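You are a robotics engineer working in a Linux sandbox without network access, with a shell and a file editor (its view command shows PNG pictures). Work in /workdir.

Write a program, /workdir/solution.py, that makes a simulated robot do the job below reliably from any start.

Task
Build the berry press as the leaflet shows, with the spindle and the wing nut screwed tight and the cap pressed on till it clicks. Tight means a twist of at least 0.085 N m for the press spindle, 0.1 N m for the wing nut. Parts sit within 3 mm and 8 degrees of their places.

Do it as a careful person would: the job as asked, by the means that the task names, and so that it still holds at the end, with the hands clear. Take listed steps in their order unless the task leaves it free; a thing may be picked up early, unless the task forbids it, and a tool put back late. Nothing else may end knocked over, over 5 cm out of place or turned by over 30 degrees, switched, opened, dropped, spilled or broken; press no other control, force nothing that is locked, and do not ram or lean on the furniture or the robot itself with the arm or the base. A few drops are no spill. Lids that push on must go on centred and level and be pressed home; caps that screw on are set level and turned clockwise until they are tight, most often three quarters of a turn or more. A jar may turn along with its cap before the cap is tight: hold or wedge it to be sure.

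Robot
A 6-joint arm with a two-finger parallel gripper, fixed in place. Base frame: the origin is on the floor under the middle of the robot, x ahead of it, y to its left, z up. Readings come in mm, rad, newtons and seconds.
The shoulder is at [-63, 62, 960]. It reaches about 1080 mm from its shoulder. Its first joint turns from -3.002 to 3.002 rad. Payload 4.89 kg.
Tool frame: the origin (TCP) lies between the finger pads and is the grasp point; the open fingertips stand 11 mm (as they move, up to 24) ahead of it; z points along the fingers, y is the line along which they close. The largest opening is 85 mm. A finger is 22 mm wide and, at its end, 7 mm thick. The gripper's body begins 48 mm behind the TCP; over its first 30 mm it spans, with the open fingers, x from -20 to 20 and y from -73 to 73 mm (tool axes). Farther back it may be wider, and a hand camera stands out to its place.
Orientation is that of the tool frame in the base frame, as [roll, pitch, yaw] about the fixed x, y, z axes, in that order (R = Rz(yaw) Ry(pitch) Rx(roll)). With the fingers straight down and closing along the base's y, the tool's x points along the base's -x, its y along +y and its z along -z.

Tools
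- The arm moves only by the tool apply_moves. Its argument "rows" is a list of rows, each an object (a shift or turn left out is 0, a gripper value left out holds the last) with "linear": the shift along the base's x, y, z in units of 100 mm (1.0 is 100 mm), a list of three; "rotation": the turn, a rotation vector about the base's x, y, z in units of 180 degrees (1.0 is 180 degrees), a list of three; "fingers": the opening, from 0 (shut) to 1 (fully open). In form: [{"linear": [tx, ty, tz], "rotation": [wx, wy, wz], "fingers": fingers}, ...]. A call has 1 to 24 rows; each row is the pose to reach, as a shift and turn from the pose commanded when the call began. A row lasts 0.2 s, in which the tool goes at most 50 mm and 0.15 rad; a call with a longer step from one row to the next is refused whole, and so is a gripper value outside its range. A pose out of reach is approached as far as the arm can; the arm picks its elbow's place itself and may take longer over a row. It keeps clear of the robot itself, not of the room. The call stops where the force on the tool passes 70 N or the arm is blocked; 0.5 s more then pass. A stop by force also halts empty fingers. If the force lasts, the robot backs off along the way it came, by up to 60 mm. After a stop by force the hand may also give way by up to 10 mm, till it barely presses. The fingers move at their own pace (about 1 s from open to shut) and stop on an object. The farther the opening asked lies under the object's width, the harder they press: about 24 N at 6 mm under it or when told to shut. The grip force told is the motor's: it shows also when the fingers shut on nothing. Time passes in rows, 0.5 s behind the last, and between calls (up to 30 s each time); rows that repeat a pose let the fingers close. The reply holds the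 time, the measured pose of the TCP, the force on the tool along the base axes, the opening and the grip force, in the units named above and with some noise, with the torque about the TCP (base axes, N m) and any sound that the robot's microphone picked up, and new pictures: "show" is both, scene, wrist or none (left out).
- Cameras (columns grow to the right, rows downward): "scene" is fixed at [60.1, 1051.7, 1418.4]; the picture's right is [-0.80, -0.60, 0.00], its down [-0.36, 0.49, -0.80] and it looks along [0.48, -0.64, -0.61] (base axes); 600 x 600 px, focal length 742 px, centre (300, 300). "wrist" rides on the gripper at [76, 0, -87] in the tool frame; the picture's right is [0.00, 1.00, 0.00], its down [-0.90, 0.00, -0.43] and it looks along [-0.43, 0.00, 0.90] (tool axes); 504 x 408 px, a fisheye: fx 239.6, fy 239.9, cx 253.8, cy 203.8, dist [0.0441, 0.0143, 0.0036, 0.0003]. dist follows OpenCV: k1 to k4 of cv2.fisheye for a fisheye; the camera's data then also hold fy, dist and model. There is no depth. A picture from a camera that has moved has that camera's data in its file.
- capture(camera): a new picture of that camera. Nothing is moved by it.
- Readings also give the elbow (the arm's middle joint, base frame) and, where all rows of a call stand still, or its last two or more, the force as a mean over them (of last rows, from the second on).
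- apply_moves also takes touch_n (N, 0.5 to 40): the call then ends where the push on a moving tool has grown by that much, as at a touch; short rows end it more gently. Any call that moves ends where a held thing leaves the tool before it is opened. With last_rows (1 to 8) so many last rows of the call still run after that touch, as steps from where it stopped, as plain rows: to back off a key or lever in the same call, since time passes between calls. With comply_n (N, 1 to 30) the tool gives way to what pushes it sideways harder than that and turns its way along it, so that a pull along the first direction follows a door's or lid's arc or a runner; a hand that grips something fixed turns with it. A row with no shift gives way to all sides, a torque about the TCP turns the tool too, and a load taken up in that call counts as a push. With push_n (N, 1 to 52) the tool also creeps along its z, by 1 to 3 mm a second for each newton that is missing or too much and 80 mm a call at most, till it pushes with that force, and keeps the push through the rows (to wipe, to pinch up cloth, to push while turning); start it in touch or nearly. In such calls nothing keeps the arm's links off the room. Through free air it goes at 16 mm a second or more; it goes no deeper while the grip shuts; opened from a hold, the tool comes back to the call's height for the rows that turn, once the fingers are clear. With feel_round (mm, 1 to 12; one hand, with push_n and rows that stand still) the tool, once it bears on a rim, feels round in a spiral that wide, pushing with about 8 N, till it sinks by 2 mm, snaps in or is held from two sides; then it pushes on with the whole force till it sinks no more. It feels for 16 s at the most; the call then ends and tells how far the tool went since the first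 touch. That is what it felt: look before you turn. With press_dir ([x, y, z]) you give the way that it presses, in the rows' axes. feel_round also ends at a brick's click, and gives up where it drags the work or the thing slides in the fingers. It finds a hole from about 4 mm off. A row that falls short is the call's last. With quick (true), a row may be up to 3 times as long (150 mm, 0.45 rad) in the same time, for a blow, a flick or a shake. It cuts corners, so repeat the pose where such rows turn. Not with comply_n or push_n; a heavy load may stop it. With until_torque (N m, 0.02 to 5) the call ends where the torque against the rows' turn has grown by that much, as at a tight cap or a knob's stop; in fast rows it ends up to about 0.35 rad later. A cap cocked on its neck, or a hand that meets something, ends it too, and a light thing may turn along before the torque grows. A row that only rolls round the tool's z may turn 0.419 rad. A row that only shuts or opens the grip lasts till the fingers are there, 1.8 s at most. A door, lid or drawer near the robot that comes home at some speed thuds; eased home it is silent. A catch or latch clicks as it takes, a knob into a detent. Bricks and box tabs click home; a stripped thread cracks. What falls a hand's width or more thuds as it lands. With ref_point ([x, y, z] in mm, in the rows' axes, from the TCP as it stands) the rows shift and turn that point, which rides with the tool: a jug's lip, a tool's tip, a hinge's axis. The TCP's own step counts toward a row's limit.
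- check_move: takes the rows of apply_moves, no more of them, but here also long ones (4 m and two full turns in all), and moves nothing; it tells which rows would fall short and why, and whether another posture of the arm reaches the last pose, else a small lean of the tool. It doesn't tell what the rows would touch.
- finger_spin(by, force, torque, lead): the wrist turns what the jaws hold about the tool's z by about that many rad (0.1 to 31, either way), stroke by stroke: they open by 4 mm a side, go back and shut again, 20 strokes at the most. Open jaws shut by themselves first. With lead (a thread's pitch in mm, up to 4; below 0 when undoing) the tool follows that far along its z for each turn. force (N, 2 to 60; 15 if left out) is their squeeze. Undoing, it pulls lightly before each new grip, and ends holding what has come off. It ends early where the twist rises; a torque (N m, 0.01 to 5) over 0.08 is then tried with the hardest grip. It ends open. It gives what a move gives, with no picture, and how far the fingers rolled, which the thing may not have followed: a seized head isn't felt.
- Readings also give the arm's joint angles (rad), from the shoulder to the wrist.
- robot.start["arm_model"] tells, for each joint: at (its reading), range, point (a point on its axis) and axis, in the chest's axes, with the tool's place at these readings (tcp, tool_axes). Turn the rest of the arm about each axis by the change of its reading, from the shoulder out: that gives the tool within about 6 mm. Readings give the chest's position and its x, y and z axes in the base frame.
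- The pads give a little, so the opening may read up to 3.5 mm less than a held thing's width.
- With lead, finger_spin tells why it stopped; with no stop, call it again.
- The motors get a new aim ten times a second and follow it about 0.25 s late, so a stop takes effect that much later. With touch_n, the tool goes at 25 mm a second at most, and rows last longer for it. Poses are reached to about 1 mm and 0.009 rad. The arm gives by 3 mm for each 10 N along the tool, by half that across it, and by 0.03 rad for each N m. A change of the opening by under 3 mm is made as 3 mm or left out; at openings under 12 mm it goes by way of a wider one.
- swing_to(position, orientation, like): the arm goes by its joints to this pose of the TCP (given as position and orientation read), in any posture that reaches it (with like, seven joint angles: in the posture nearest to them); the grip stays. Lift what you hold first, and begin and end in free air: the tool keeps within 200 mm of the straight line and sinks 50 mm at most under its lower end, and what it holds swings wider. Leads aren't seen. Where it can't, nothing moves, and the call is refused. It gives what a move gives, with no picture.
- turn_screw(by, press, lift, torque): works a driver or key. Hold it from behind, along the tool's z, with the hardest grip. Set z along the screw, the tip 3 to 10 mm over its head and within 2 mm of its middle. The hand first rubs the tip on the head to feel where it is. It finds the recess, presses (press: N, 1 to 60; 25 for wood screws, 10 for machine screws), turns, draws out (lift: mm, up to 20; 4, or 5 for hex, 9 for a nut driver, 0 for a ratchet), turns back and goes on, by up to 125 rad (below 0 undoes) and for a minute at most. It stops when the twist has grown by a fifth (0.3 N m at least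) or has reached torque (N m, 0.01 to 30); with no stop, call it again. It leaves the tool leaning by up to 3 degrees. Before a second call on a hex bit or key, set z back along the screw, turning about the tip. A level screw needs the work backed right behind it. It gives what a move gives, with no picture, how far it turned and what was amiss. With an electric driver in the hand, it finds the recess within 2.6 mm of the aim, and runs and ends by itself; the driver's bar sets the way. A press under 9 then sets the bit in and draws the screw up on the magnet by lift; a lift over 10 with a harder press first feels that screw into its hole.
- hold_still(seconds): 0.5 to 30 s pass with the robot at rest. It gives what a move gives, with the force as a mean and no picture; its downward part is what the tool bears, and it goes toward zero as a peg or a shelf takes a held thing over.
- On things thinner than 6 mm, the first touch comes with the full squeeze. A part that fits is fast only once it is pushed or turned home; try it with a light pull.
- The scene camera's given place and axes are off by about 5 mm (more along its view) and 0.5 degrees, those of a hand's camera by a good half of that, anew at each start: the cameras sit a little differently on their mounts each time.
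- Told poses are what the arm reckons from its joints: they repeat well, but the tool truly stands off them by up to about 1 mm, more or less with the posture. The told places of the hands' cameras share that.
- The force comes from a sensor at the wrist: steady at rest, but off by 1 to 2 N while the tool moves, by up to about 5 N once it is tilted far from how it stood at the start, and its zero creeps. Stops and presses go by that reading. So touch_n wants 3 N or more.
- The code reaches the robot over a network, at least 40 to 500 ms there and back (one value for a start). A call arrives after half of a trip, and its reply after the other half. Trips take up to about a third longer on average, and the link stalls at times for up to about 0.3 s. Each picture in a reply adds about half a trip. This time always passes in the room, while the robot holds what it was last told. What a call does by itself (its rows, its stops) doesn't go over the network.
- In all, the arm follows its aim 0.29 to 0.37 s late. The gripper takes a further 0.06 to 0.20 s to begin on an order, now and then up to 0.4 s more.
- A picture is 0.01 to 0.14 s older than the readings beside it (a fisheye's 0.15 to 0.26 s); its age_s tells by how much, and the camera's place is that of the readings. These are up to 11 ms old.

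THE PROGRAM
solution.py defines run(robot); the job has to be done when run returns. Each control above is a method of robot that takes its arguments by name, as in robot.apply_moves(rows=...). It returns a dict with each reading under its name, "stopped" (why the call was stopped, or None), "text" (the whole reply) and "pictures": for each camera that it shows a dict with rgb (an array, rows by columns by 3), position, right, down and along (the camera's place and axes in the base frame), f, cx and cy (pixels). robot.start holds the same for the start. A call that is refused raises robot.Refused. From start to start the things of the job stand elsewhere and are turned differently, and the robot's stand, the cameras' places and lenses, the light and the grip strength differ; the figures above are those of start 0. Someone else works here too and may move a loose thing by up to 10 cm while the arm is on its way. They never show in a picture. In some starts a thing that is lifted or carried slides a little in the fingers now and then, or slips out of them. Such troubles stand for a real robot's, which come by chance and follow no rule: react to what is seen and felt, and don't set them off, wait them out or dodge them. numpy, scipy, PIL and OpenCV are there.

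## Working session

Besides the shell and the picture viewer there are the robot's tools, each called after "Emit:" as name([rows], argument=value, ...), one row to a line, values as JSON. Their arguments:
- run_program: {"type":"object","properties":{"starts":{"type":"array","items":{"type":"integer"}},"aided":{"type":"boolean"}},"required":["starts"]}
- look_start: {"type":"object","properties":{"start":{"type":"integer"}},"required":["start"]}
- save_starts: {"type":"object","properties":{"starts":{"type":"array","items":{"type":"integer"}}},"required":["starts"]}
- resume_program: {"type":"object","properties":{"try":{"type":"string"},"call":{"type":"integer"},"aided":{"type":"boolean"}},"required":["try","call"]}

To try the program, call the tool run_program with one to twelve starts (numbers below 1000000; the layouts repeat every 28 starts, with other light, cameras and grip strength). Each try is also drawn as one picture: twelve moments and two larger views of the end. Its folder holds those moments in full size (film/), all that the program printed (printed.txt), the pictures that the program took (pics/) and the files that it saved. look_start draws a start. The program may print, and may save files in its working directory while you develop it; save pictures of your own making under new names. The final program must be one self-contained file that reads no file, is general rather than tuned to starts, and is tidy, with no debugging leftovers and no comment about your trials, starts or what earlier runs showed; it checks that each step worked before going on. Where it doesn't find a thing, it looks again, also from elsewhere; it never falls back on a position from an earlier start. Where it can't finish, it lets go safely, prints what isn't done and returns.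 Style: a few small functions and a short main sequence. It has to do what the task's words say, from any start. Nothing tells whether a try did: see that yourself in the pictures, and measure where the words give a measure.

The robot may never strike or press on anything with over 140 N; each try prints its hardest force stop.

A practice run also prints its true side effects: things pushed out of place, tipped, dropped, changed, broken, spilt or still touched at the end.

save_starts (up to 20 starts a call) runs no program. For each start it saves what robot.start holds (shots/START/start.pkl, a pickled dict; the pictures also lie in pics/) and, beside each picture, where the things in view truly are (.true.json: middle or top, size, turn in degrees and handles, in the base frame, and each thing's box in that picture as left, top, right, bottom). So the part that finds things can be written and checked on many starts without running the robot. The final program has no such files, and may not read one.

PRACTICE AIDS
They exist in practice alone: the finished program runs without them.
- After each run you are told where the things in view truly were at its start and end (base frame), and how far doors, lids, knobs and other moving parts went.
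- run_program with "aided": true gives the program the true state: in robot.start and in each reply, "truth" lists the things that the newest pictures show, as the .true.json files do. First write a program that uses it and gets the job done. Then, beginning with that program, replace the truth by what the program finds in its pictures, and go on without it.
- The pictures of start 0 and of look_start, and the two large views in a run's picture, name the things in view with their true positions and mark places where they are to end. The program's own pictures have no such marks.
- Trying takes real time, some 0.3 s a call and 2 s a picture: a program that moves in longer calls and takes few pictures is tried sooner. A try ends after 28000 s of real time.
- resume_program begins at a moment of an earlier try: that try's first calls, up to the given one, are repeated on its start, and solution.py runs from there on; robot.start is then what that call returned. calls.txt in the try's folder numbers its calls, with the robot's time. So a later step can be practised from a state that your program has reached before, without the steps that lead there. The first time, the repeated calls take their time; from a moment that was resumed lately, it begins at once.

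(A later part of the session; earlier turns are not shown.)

```bash
cd /workdir && wc -l src/*.py && cat mk.sh
```

```text
  130 src/1_geometry.py
  178 src/2_parts.py
  384 src/3_vision.py
  116 src/4_arm.py
  264 src/5_bench.py
  359 src/6_build.py
 1431 total
#!/bin/bash
cd /workdir; cat src/[0-9]*.py > solution.py; [ "$1" = final ] || cat w/trace.py $1 >> solution.py; python3 -m pyflakes solution.py 2>/dev/null; python3 -c "import ast;ast.parse(open('/workdir/solution.py').read())"; wc -l solution.py
```

```bash
cd /workdir && cat src/1_geometry.py src/2_parts.py src/3_vision.py
```

```text
"""Builds the berry press: parts are found by fitting their edges to the wrist camera's pictures."""
from dataclasses import dataclass, replace
from functools import cached_property, lru_cache
from itertools import islice, product

import cv2
import numpy as np
from numpy.linalg import inv, norm
from scipy.optimize import minimize
from scipy.spatial.transform import Rotation

PI = np.pi
UP = np.array([0.0, 0.0, 1.0])


# ---------------------------------------------------------------- geometry (mm, rad, 4 x 4 poses)

def frame(at=(0, 0, 0), turn=(0, 0, 0)):
    pose = np.eye(4)
    pose[:3, :3], pose[:3, 3] = Rotation.from_rotvec(turn).as_matrix(), at
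    return pose


def spin(angle):
    return frame(turn=angle * UP)


def shifted(pose, by):
    return frame(by) @ pose


def raised(pose, height):
    return shifted(pose, height * UP)


def apply(pose, points):
    return np.asarray(points) @ pose[:3, :3].T + pose[:3, 3]


def turn_of(pose):
    return Rotation.from_matrix(pose[:3, :3]).as_rotvec()


def wrap(angle, period=2 * PI):
    return (angle + period / 2) % period - period / 2


def lean_of(axis):
    """The rotation vector that takes the vertical to this axis."""
    about = np.cross(UP, axis)
    return about / max(norm(about), 1e-9) * np.arctan2(norm(about), axis[2])


def yaw_of(pose):
    return turn_of(frame(turn=-lean_of(pose[:3, 2])) @ pose)[2]


def ring(radius):
    angles = np.linspace(0, 2 * PI, int(16 + radius), endpoint=False)
    return radius / np.cos(angles[1] / 2) * np.c_[np.cos(angles), np.sin(angles)]


def oblong(x0, x1, y0, y1, yaw=0.0):
    return np.array([(x0, y0), (x1, y0), (x1, y1), (x0, y1)]) @ spin(yaw)[:2, :2].T


class Prism:
    """A convex outline, perhaps with a hole, drawn out from z0 to z1."""

    def __init__(self, outline, z0, z1, hole=None, top_only=False):
        self.outline, self.z0, self.z1, self.inner, self.top_only = outline, z0, z1, hole, top_only
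        self.normals, self.offsets = self.sides(outline)
        self.hole = None if hole is None else self.sides(hole)
        self.spacing = np.clip(np.ptp(outline, axis=0).max() / 12, 2.5, 15)
        rims = [(np.c_[o, np.full(len(o), z)]) for o in (outline, hole) if o is not None
                for z in ([z1] if top_only else [z0, z1])]
        self.rims = np.vstack([self.along(a, b) for rim in rims for a, b in zip(rim, np.roll(rim, -1, 0))])

    def placed(self, pose):
        """The same solid at an upright pose."""
        outline, hole = (o if o is None else o @ pose[:2, :2].T + pose[:2, 3] for o in (self.outline, self.inner))
        return Prism(outline, self.z0 + pose[2, 3], self.z1 + pose[2, 3], hole, self.top_only)

    @staticmethod
    def sides(outline):
        step = np.roll(outline, -1, 0) - outline
        normals = np.c_[step[:, 1], -step[:, 0]] / norm(step, axis=1)[:, None]
        return normals, (normals * outline).sum(1)

    def along(self, a, b):
        count = max(1, round(norm(b - a) / self.spacing))
        points = a + (b - a) * (np.arange(count)[:, None] + 0.5) / count
        return np.c_[points, np.tile((b - a) / norm(b - a), (count, 1))]

    def uprights(self, corners):
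        return [self.along(np.r_[corner, self.z0], np.r_[corner, self.z1]) for corner in corners]

    def edges(self, eye):
        """Points and directions of the edges and the silhouette."""
        facing = self.normals @ eye[:2] > self.offsets
        sharp = (facing != np.roll(facing, 1)) | (len(facing) == 4)
        return np.vstack([self.rims] + self.uprights([] if self.top_only else self.outline[sharp]))

    def hides(self, points, eye, slack=0.2):
        ray = eye - points
        rate = np.c_[ray[:, :2] @ self.normals.T, ray[:, 2], -ray[:, 2]] + 1e-9
        reach = -(self.excess(points) + slack) / rate
        enter = np.where(rate < 0, reach, 0).max(1).clip(0)
        leave = np.where(rate > 0, reach, 1).min(1).clip(None, 1)
        if self.hole is None:
            return enter < leave
        walls = [((points + ray * t[:, None])[:, :2] @ self.hole[0].T - self.hole[1]).max(1) for t in (enter, leave)]
        return (enter < leave) & (np.maximum(*walls) > slack)

    def excess(self, points):
        return np.c_[points[:, :2] @ self.normals.T - self.offsets, points[:, 2] - self.z1, self.z0 - points[:, 2]]

    def distance(self, points):
        outside = self.excess(points).max(1)
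        if self.hole is None:
            return outside
        return np.maximum(outside, (self.hole[1] - points[:, :2] @ self.hole[0].T).min(1))


def tube(radius, bore, z0, z1, **options):
    return Prism(ring(radius), z0, z1, ring(bore) if bore else None, **options)


def box(x0, x1, half_width, z0, z1, **options):
    return Prism(oblong(x0, x1, -half_width, half_width), z0, z1, **options)


# ---------------------------------------------------------------- the kit (origins: middle of the underside)

TABLE_TOP, BOARD_TOP = 740.0, 750.0
AWKWARD = 200       # the cost from which a grip only serves to move a part to a better place


@dataclass(frozen=True)
class Hold:
    """Where the fingertips go on a part, the width between them, and the yaws of the tool that fit there."""
    tips: tuple
    width: float
    yaws: tuple = (0, PI)
    cost: float = 0.0
    leans: tuple = (0, -0.2, 0.2, -0.4, 0.4)


@dataclass(eq=False)
class Kind:
    name: str
    solids: list
    period: float = 0.0             # the turn about z after which it looks the same; 0 if it is round
    holds: tuple = ()
    leans: tuple = ()               # tilts at which it may rest against the board's edge
    holder: "Kind" = None           # what it stands in on the board
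    rests: tuple = (0,)             # tilts about its y at which it can rest: upright, on its side, upside down
    props: tuple = ()               # tilts about its y at which it may be left leaning after a knock
    waist: float = 0.0              # the height at which it is taken to be turned up
    alongs: tuple = (0,)            # how far from its middle it may be taken to be laid elsewhere
    mark: tuple = ()                # x and the range of z at which a stud or a thread tells its ends apart

    @cached_property
    def points(self):
        boxes = [solid for solid in self.solids if len(solid.outline) == 4]
        corners = [np.insert(solid.outline, 2, z, 1) for solid in boxes for z in (solid.z0, solid.z1)]
        uprights = [edge[:, :3] for solid in boxes for edge in solid.uprights(solid.outline)]
        return np.vstack(corners + [solid.rims[:, :3] for solid in self.solids] + uprights)

    @cached_property
    def radius(self):
        return norm(self.points, axis=1).max()

    @cached_property
    def height(self):
        return self.points[:, 2].max()


@dataclass(eq=False)
class Thing:
    kind: Kind
    pose: np.ndarray
    score: float = 1.0              # how much of its outline the pictures showed; 1 if just let go, 0 if in doubt

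    @property
    def at(self):
        return self.pose[:3, 3]

    @property
    def points(self):
        return apply(self.pose, self.kind.points)

    @property
    def middle(self):
        return apply(self.pose, self.kind.height / 2 * UP)

    @property
    def bottom(self):
        return min(self.points[:, 2].min(), self.at[2])

    @property
    def slant(self):
        return np.arccos(self.pose[2, 2].clip(-1, 1))

    @property
    def tilt(self):
        return min(self.kind.rests, key=lambda rest: abs(rest - self.slant))

    @property
    def lies(self):
        return 0 < self.tilt < PI

    @property
    def is_upset(self):
        return self.lies or bool(self.kind.props) and self.slant > 0.1

    @property
    def gleams(self):
        return self.kind is SPINDLE and abs(self.slant - PI / 2) < 0.45

    @property
    def heading(self):
        x, y = self.pose[:2, 2] if self.lies else (self.pose[1, 1], -self.pose[0, 1])
        return np.arctan2(y, x)

    @property
    def has_heading(self):
        return self.kind.period > 0 or self.lies


ANY_YAW = tuple(np.arange(12) * PI / 6)
SOCKETS = [Prism(oblong(41, 55.7, -13.8, 13.8, k * PI / 5), 24, 39, oblong(43.2, 53.5, -11.6, 11.6, k * PI / 5),
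                 top_only=True) for k in range(10)]
SPOUT = [Prism(oblong(x - 1.3, x + 1.3, -93.5, -74), 20, 33.7, top_only=True) for x in (-12.7, 12.7)]
RIM_AND_BOSS = [tube(74.3, 70.7, 0, 34, top_only=True), tube(11.4, 5, 20, 34, top_only=True)]
PAN = Kind("pan", RIM_AND_BOSS + SPOUT + SOCKETS, 2 * PI)
PAN_FLOOR = Kind("floor", [tube(70, 0, -20, 20)])
STAVE = Kind("stave", [box(-4.5, 4.5, 11, 0, 68), box(-2.5, 2.5, 9, 68, 70, top_only=True),
                       box(-8.5, 8.5, 2.5, 48, 53, top_only=True)], PI,
             (Hold((0, 0, 56), 22, cost=5), Hold((0, 0, 56), 9, (PI / 2, -PI / 2)),
              Hold((6, 0, 56), 22, cost=AWKWARD), Hold((-6, 0, 56), 22, cost=AWKWARD)),     # beside another one
             holder=Kind("holder", [box(-9, 9, 16, 0, 8, top_only=True)]),
             rests=(0, 1.49, PI), props=(0.3, 0.6), waist=60, alongs=(-8, -22, 26), mark=(7, 44, 57))
HOOP = Kind("hoop", [tube(58, 55, 0, 14), box(57, 80, 6, 0, 14), box(-80, -57, 6, 0, 14)], PI,
            (Hold((71, 0, 2), 12, (0,)), Hold((-71, 0, 2), 12, (PI,)),      # best with the camera over the ring
             Hold((71, 0, 2), 12, (PI,), 80), Hold((-71, 0, 2), 12, (0,), 80)))
SPINDLE = Kind("spindle", [tube(4, 0, 0, 12), tube(7, 0, 12, 130), tube(4, 0, 130, 139)], 0,
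               tuple(Hold((0, 0, z), 14, ANY_YAW, cost, (0,)) for z, cost in ((88, 0), (116, AWKWARD))),
               holder=Kind("holder", [tube(14, 0, 0, 12)]),
               rests=(0, PI / 2, PI), waist=80, alongs=(0, -30, 30), mark=(0, 82, 128))
HIGHLIGHT = Kind("highlight", [tube(3.5, 0, 0, 139)])   # all that shows well of the spindle when it lies
PLATE = Kind("plate", [tube(38.5, 0, 0, 12), tube(15, 7.5, 12, 66)], 0,
             (Hold((0, 0, 52), 29.5, ANY_YAW, leans=(0,)),), leans=(0.16,))
BLOCK = Kind("block", [Prism(oblong(-30, 30, -14, 14), 0, 14, ring(7.6))], PI,
             (Hold((0, 0, 2), 28), Hold((0, 0, 2), 60, (PI / 2, -PI / 2), 100)))
WASHER = Kind("washer", [tube(14, 7.6, 0, 8)], 0, (Hold((0, 0, 1.5), 27.5, ANY_YAW),), leans=(0.45, 0.75))
NUT = Kind("wing nut", [tube(13, 7.6, 0, 16), box(12, 41, 3.5, 4, 15), box(-41, -12, 3.5, 4, 15)], PI,
           tuple(Hold((0, 0, z), 26, cost=cost, leans=(0,)) for z, cost in ((2, 0), (5, 30), (11.5, AWKWARD))),
           rests=(0, PI), waist=6)
CAP = Kind("cap", [tube(10.5, 0, 0, 18.5)], 0, (Hold((0, 0, 6), 21.6, ANY_YAW),), rests=(0, PI / 2, PI), waist=9.25)
KIT = {HOOP: 1}, {SPINDLE: 1}, {PLATE: 1}, {STAVE: 10}, {BLOCK: 2}, {NUT: 1, CAP: 1, WASHER: 1}   # lookalikes together

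TABLE = Thing(Kind("table", [box(0, 1400, 1400, -40, 0, top_only=True)]), frame(TABLE_TOP * UP))
BOARD = Kind("board", [box(-143.5, 143.5, 368, -40, 10, top_only=True)], PI)
LEAFLET = Kind("leaflet", [box(0.47 * z - 125, 125, 250, z, z + 25) for z in range(0, 250, 25)])


def fingertips(opening):
    """How far the fingertips stand ahead of the TCP."""
    return np.interp(opening, [0, 20, 40, 60, 85], [24, 23.7, 22, 19, 11])


@lru_cache
def gripper(opening):
    """The hand's shape; its knuckles are drawn out backward, to stand for their way in."""
    tip, inner = fingertips(opening), opening / 2
    halves = [(11, inner, inner + 8, tip - 22, tip), (11, inner, inner + 15, tip - 40, tip - 22),
              (14, inner + 2, inner + 34, tip - 60, tip - 38), (19, inner + 2, max(inner + 30, 64), -130, tip - 58)]
    fingers = [Prism(oblong(-x, x, y0, y1, yaw), z0, z1) for x, y0, y1, z0, z1 in halves for yaw in (0, PI)]
    return Kind("gripper", fingers + [box(-20, 20, 45, -80, -48), box(-58, 50, 45, -290, -80)])


CAMERA = Kind("camera", [box(45, 98, 16, -115, -83)])
WRIST = Kind("wrist", [Prism(oblong(-150, 0, -190, 55), -50, 50)])


def gap(a, b, enough):
    """About the least distance between two things, if it is under enough."""
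    least = enough
    for p, q in ((a, b), (b, a)):
        points, (low, high) = apply(inv(q.pose), p.points), (q.kind.points.min(0), q.kind.points.max(0))
        points = points[((points > (*low[:2] - enough, -np.inf)) & (points < high + enough)).all(1)]
        if len(points):
            least = min(least, *(solid.distance(points).min() for solid in q.kind.solids))
    return least


def apart(kind, pose, other):
    """How far any point of a part moves from one pose to the other."""
    return norm(apply(pose - other, kind.points), axis=1).max()


def overlap(a, b):
    """Whether the middle of one thing lies on the other, as seen from above."""
    def covers(thing, solid, place):
        height = apply(thing.pose, (solid.z0 + solid.z1) / 2 * UP)[2]
        return solid.distance(apply(inv(thing.pose), [(*place[:2], height)])) < (2 if a.is_upset or b.is_upset else 8)
    return any(covers(p, solid, q.middle) for p, q in ((a, b), (b, a)) for solid in p.kind.solids)


# ---------------------------------------------------------------- seeing

SURE = 0.2      # the score from which a thing counts as found
SEEN = 0.12     # the score from which it counts as seen where it was expected
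CERTAIN = 0.33  # the same as SURE for a lying stave or spindle, which any long edge resembles


class View:
    """A wrist picture, with the camera's pose and a map of its edges."""

    def __init__(self, picture, hand, mount):
        self.lens, self.hand, self.mount = picture, hand, mount
        self.told = np.eye(4)
        axes = np.column_stack([picture["right"], picture["down"], picture["along"]])
        self.told[:3, :3], self.told[:3, 3] = Rotation.from_matrix(axes).as_matrix(), picture["position"]
        self.image = cv2.GaussianBlur(picture["rgb"].astype(np.float32), (0, 0), 0.7)
        gx, gy = (cv2.Sobel(self.image, -1, *order, scale=1 / 8) for order in ((1, 0), (0, 1)))
        doubled = (gx * gx - gy * gy).sum(2) + 2j * (gx * gy).sum(2)
        crest = abs(doubled) / (cv2.dilate(abs(doubled), np.ones((3, 3))) + 1)
        doubled *= crest / (abs(doubled) + 80)
        self.edge_map = np.dstack([doubled.real, doubled.imag])

    @property
    def camera(self):
        return self.told @ self.mount

    def project(self, points, nudge=np.eye(4)):
        q, lens = apply(inv(self.camera @ nudge), points), self.lens
        off_axis = np.hypot(q[..., 0], q[..., 1]) + 1e-9
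        angle = np.arctan2(off_axis, q[..., 2])
        scale = angle * np.polyval([*lens["dist"][::-1], 1], angle ** 2) / off_axis
        return q[..., :2] * scale[..., None] * (lens["f"], lens["fy"]) + (lens["cx"], lens["cy"])

    def in_frame(self, pixels):
        size = np.array(self.image.shape[1::-1])
        offset = pixels - size / 2
        return (abs(offset) < size / 2 - 4).all(-1) & (norm(offset, axis=-1) < 0.51 * size[0])

    def visible(self, thing, others=()):
        """The thing's edge samples, in its own frame, that nothing hides; foreshortened edges get fewer."""
        eye = self.camera[:3, 3]
        edges = own_edges(thing.kind, apply(inv(thing.pose), eye))
< truncated lines 353-399 >
...doubled_angle(normals)
        return (sample(self.edge_map, pixels[None])[0] * ways).sum(1), ways

    def support(self, pose, edges):
        """How many of the samples the picture shows; what lines of one direction alone give doesn't count."""
        shown, ways = self.shown(pose, edges)
        return shown.sum() - norm((shown - shown.mean()) @ ways)


def sample(image, pixels):
    return cv2.remap(image, pixels.astype(np.float32), None, cv2.INTER_CUBIC)


def doubled_angle(v):
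    x, y = v[..., :1], v[..., 1:]
    return np.concatenate([x * x - y * y, 2 * x * y], -1) / (x * x + y * y + 1e-9)


def own_edges(kind, eye):
    edges = np.vstack([solid.edges(eye) for solid in kind.solids])
    for solid in kind.solids:
        edges = edges[~solid.hides(edges[:, :3], eye)]
    return edges


def sightings(views, thing, others):
    return [(view, edges) for view in views if len(edges := view.visible(thing, others))]


def highlight(view, pose):
    """How well a picture shows a bright line between darker flanks all along the spindle, and not past its ends."""
    along = np.arange(-8.0, 148)
    axis, across = apply(pose, np.outer(along, UP)), np.cross(pose[:3, 2], pose[:3, 3] - view.camera[:3, 3])
    flank = np.outer(np.where(abs(along - 71) < 59, 6, 4), across / norm(across))
    pixels = view.project([axis - flank, axis, axis + flank])
    left, middle, right = sample(view.image, pixels).mean(2)
    ridge = np.tanh((middle - np.maximum(left, right)) / 40) * view.in_frame(pixels[1])
    return 0.5 * np.mean(ridge * np.sign(69.5 - abs(along - 69.5)))


def rated(views, thing, others=()):
    """The thing, scored by how much of its outline the pictures show."""
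    if thing.gleams:
        return Thing(thing.kind, thing.pose, np.mean([highlight(view, thing.pose) for view in views]))
    seen = sightings(views, thing, others)
    shown = sum(view.support(thing.pose, edges) for view, edges in seen)
    return Thing(thing.kind, thing.pose, shown / (sum(len(edges) for _, edges in seen) + 5))


def best(things):
    return max(things, key=lambda thing: thing.score)


def nudged(pose, step):
    """The pose shifted by step[:3] and turned by step[3:6] hundredths of a radian, in the base's axes."""
    return frame(pose[:3, 3] + step[:3], step[3:6] / 100) @ shifted(pose, -pose[:3, 3])


def fit_highlight(views, thing, freedom):
    def placed(x):
        middle = frame(thing.kind.height / 2 * UP)
        return rated(views, Thing(thing.kind, nudged(thing.pose @ middle, x * freedom) @ inv(middle)))

    result = minimize(lambda x: x @ x / 1e3 - placed(x).score, np.zeros(6), method="Nelder-Mead",
                      options=dict(initial_simplex=np.eye(7, 6, -1), xatol=0.02, fatol=5e-4))
    return placed(result.x)


def fit(views, thing, freedom, others=(), slide=6, mount_freedom=0.0):
    """The thing at the pose that fits the pictures best. freedom: how far each of nudged's steps may go."""
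    if thing.gleams:
        return fit_highlight(views, thing, freedom)
    spread = np.r_[freedom, np.zeros(6) + mount_freedom].astype(float)
    x, free, mount = np.zeros(12), np.flatnonzero(spread), views[0].mount
    for reach, slide in ((1, slide), (3, slide // 2), (2.5, 0), (2, 0), (1.5, 0)):
        pose = nudged(thing.pose, x)
        seen = sightings(views, Thing(thing.kind, pose), others)
        if not seen:
            return Thing(thing.kind, thing.pose, 0.0)
        found = [view.snap(pose, edges, reach, slide) for view, edges in seen]
        weights = np.concatenate([weight for _, _, weight in found])

        def misses(step):
            at, nudge = nudged(thing.pose, x + step), frame(step[6:9], step[9:] / 100)
            return np.concatenate([((view.project(apply(at, edges[:, :3]), nudge) - pixels) * normals).sum(1)
                                   for (view, edges), (pixels, normals, _) in zip(seen, found)])

        miss = misses(np.zeros(12))
        slopes = np.column_stack([misses(0.1 * np.eye(12)[k]) - miss for k in free]) / 0.1
        prior, step = 1 / spread[free] ** 2, np.zeros(12)
        for tolerance in np.geomspace(reach + slide, reach / 3, 10):
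            trust = slopes.T * weights / (1 + ((miss + slopes @ step[free]) / tolerance) ** 2)
            step[free] = -np.linalg.solve(trust @ slopes + np.diag(prior), trust @ miss + prior * x[free])
        x += step
        if np.any(mount_freedom):
            mount[:] = mount @ frame(step[6:9], step[9:] / 100)
    return rated(views, Thing(thing.kind, nudged(thing.pose, x)), others)


class Sweep:
    """The edges that some pictures show in level slices of a region, for sliding a part's outline over."""
    CELL = 2.0

    def __init__(self, views, low, high):
        self.views, self.slices = views, {}
        lines = [a + self.CELL * np.arange((b - a) // (4 * self.CELL) * 4) for a, b in zip(low, high)]
        self.grid = np.dstack(np.meshgrid(*lines, indexing="ij"))

    def slice(self, z):
        z = self.CELL * round(z / self.CELL)
        if z not in self.slices:
            size = self.grid.shape[1::-1]
            points = np.pad(cv2.resize(self.grid, None, fx=0.25, fy=0.25), ((0, 0), (0, 0), (0, 1)), constant_values=z)
            total, weights = 0, 0.15
            for view in self.views:
                pixels, ray = view.project(points), view.camera[:3, 3] - points
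                weight = view.in_frame(pixels) * (pixels[..., 1] < 232) * (ray[..., 2] / norm(ray, axis=2)).clip(0) ** 4
                flat = sample(view.image, cv2.resize(pixels, size))
                gx, gy = (cv2.Sobel(flat, -1, *order, scale=1 / 8) for order in ((0, 1), (1, 0)))
                doubled = np.dstack([(gx * gx - gy * gy).sum(2), 2 * (gx * gy).sum(2)])
                weight = cv2.resize(weight.astype(np.float32), size)[..., None]
                total, weights = total + weight * doubled / (norm(doubled, axis=2)[..., None] + 100), weights + weight
            self.slices[z] = total / weights
        return self.slices[z]

    def scores(self, kind, pose):
        """How well the outline from above fits, with the pose shifted to each cell."""
        edges = own_edges(kind, 1e4 * pose[2, :3])
        edges = edges[abs(edges[:, 3:] @ pose[2, :3]) < 0.8]
        points = apply(pose, edges[:, :3])
        edges, points = (a[::1 + len(a) // 100] for a in (edges, points))
        votes = -doubled_angle((edges[:, 3:] @ pose[:3, :3].T)[:, :2]).astype(np.float32)
        total = np.zeros(self.grid.shape[:2], np.float32)
        for point, vote in zip(points, votes):
            i, j = np.round(point[:2] / self.CELL).astype(int)
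            cut = self.slice(point[2])[max(i, 0):len(total) + min(i, 0), max(j, 0):total.shape[1] + min(j, 0)]
            total[max(-i, 0):, max(-j, 0):][:len(cut), :cut.shape[1]] += cut[..., 0] * vote[0] + cut[..., 1] * vote[1]
        return total / len(points)

    def candidates(self, kind, poses):
        """The places at which one of the poses fits better than round about, the best first."""
        scores = np.array([self.scores(kind, pose) for pose in poses])
        top = scores.max(0)
        peaks = map(tuple, np.argwhere(top == cv2.dilate(top, np.ones((9, 9)))))
        for i, j in sorted(peaks, key=lambda cell: -top[cell]):
            yield Thing(kind, shifted(poses[scores[:, i, j].argmax()], (*self.grid[i, j], 0)), top[i, j])


def fit_pan(views, guess, others=(), mount_freedom=0.0):
    """The pan near the guess: first its place, then the least turn that suits its sockets."""
    outline = Kind("rings", RIM_AND_BOSS) if guess.kind is PAN else guess.kind
    pose = fit(views, Thing(outline, guess.pose), (9, 9, 0.3, 0, 0, 0), others, 14, mount_freedom).pose
    turns = np.radians(np.arange(-18, 18, 1.5))
    turned = best(rated(views[:3], Thing(guess.kind, pose @ spin(turn)), others) for turn in turns)
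    return fit(views, turned, (2, 2, 0.3, 0, 0, 3), others, 0, mount_freedom)


def calibrate(views, guess):
    """The empty pan's pose, its spout included; the camera's mount, which the views share, is corrected with it."""
    mount, trials = views[0].mount, []
    for ahead in range(-15, 16, 5):
        mount[:] = frame((0, 0, ahead))
        trials.append((fit_pan(views, guess, (), (3, 3, 3, 0.6, 0.6, 0.6)), mount.copy()))
    pan, mount[:] = max(trials, key=lambda trial: trial[0].score)
    spout = best(rated(views, Thing(Kind("spout", SPOUT), pan.pose @ spin(k * PI / 5))) for k in range(10))
    return Thing(PAN, spout.pose, pan.score)


def nearest_views(views, thing, count=3):
    def distance(view):
        pixel = view.project(thing.at + 20 * UP)
        return norm(view.camera[:3, 3] - thing.at) + 1e3 * (not view.in_frame(pixel) or pixel[1] > 235)
    return sorted(views, key=distance)[:count]


@lru_cache
def in_holder(kind):
    return Kind(kind.name, kind.solids + kind.holder.solids, kind.period) if kind.holder else kind


def resting(kind, heading, tilt, top, roll=0):
    """The pose in which a part rests on a level top."""
    pose = spin(heading) @ frame(turn=(0, tilt, 0)) @ spin(roll)
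    return raised(pose, top - Thing(kind, pose).bottom)


def leaning_poses(kind):
    """The ways in which a part may lean against an edge of the board."""
    return [spin(k * PI / 4) @ frame((0, 0, TABLE_TOP + 6), (lean, 0, 0)) for k in range(8) for lean in kind.leans]


def resting_poses(kind, tilt=0):
    """Poses that stand for all the ways in which a part may rest at this tilt, whichever end is which."""
    period = 2 * PI if tilt in kind.props else PI if tilt else kind.period or 0.1
    headings = np.arange(0, period, PI / 12 if kind is CAP else PI / 24)
    tops = [BOARD_TOP] if kind.holder or kind.name == PAN.name else [TABLE_TOP + 5] if tilt else [TABLE_TOP, BOARD_TOP]
    rolls = (0, PI / 2) if tilt and kind.period else (0,)
    flat = [resting(kind, heading, tilt, top, roll) for top, heading, roll in product(tops, headings, rolls)]
    return flat + leaning_poses(kind)


def moved_to(thing, pose):
    """The thing at this pose, but with its middle where it was."""
    return Thing(thing.kind, shifted(pose, thing.middle - Thing(thing.kind, pose).middle))


def settled(thing):
    """The thing resting flat on the table or the board."""
    level = moved_to(thing, resting(thing.kind, thing.heading, thing.tilt, 0))
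    return Thing(thing.kind, raised(level.pose, min(TABLE_TOP - level.bottom, BOARD_TOP - level.bottom, key=abs)))


def end_for_end(thing):
    return Thing(thing.kind, thing.pose @ frame(thing.kind.height * UP, (PI, 0, 0)), thing.score)


def orient_nut(views, nut, others):
    """The wing nut with its ends the right way round: the wings sit nearer its top."""
    return max(nut, end_for_end(nut), key=lambda way: fit(views, way, (2, 2, 1, 0, 0, 3), others, 2).score)


def orient_cap(views, cap):
    """The cap with its ends the right way round: the open one has a dark middle."""
    def facing(view, way):
        ray = way.at - view.camera[:3, 3]
        return ray @ way.pose[:3, 2] / norm(ray)

    view, way = max(product(views, (cap, end_for_end(cap))), key=lambda pair: facing(*pair))
    middle, face = (np.median(sample(view.image, view.project(apply(way.pose, np.insert(ring(radius), 2, 0, 1)))[None]))
                    for radius in (2, 7.5))
    return way if middle < 0.75 * face else end_for_end(way)


def orient_by_mark(views, part):
    """A stave or the spindle with its ends the right way round: the colour changes along the stud or the thread."""
    def contrast(way):
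        pixels = [view.project(apply(way.pose, lines)) for view in views]
        changes = sum((np.diff(sample(view.image, along), axis=0) ** 2).sum() for view, along in zip(views, pixels))
        return changes * (3 + way.pose[2, 2])   # in doubt, it is upright

    x, low, high = part.kind.mark
    lines = np.linspace([(-x, 0, low), (x, 0, low)], [(-x, 0, high), (x, 0, high)], 40)
    return max(part, end_for_end(part), key=contrast)


def propped_spindle(views, pan, place):
    """The likeliest way in which the spindle, dropped at this place, stands against the pan or leans on the basket."""
    outside = [(82, 92, 0), (86, 92, -0.75)] + [(65, 92, -lean) for lean in (0.3, 0.45, 0.6, 0.75, 0.9)]
    inside = [(37, 70, lean) for lean in (0.2, 0.35, 0.5, 0.65)]
    poses = [pan.pose @ spin(turn) @ frame((radius, 0, 92), skew * UP) @ frame(turn=(0, lean, 0))
             @ frame(-rise / np.cos(lean) * UP) for radius, rise, lean in outside + inside
             for turn in np.arange(0, 2 * PI, 10 / radius) for skew in np.linspace(-1.25, 1.25, 11)]
    poses.sort(key=lambda pose: norm(pose[:2, 3] - place))
    return best(fit(nearest_views(views, pan), Thing(SPINDLE, pose), (5, 5, 4, 12, 12, 0)) for pose in poses[:1200])


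def fit_resting(views, guess, others, close=False):
    """The part near the guess: flat on the table or the board, unless it fits clearly better tilted."""
    kind, level, slide = guess.kind, frame(guess.at, guess.heading * UP), 8 if close else 3

    def fit_flat(start, slide=slide):
        return fit(views, start, (5, 5, 0.3, 0, 0, 8 * start.has_heading), others, slide)

    def fit_free(start):
        return fit(views, start, (5, 5, 4, 12, 12, 8 * start.has_heading), others, slide)

    if guess.bottom > BOARD_TOP + 15:
        return fit_free(guess)
    if kind.holder and not guess.lies:
        level[2, 3] = BOARD_TOP
        found = fit_flat(Thing(in_holder(kind), level))
        if guess.is_upset:
            found = best([found, fit_free(fit_free(guess))])
        if close and found.score < SURE:
            leans = -0.28, -0.14, 0.14, 0.28
            leaning = [fit_free(Thing(kind, level @ frame(turn=(0, lean, 0)))) for lean in leans]
            beside = [fit_flat(Thing(kind, level @ frame((lean * kind.height, 0, 0)))) for lean in leans]
            found = best([found, fit_free(guess)] + leaning + beside)
        return Thing(kind, found.pose, found.score)
    if kind.holder:     # fallen, it may reach further either way, lie across something or be rolled over by its stud
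        guess = best(fit_free(Thing(kind, guess.pose @ frame(along * UP))) for along in (-16, -8, 0, 8, 16))
        for axis, turns in (level[:3, 1], (-0.25, 0, 0.25)), (guess.pose[:3, 2], (-0.6, 0, 0.6, 1.5)):
            guess = best(fit_free(moved_to(guess, frame(turn=turn * axis) @ guess.pose)) for turn in turns)
    if kind is CAP:
        ways = resting_poses(kind)[:1] + resting_poses(kind, PI / 2)[::2]
        guess = best(fit_flat(settled(moved_to(guess, way))) for way in ways)
    leaning = [Thing(kind, shifted(pose, guess.at * (1, 1, 0))) for pose in leaning_poses(kind)]
    free = best(map(fit_free, [guess] + leaning))
    if leaning:
        free = best([free, fit_free(free)])
    if len(kind.rests) > 1:
        free = best([free, fit_free(end_for_end(free))])
    flat = fit_flat(settled(free), 2)
    return flat if flat.score > 0.85 * free.score else free
```

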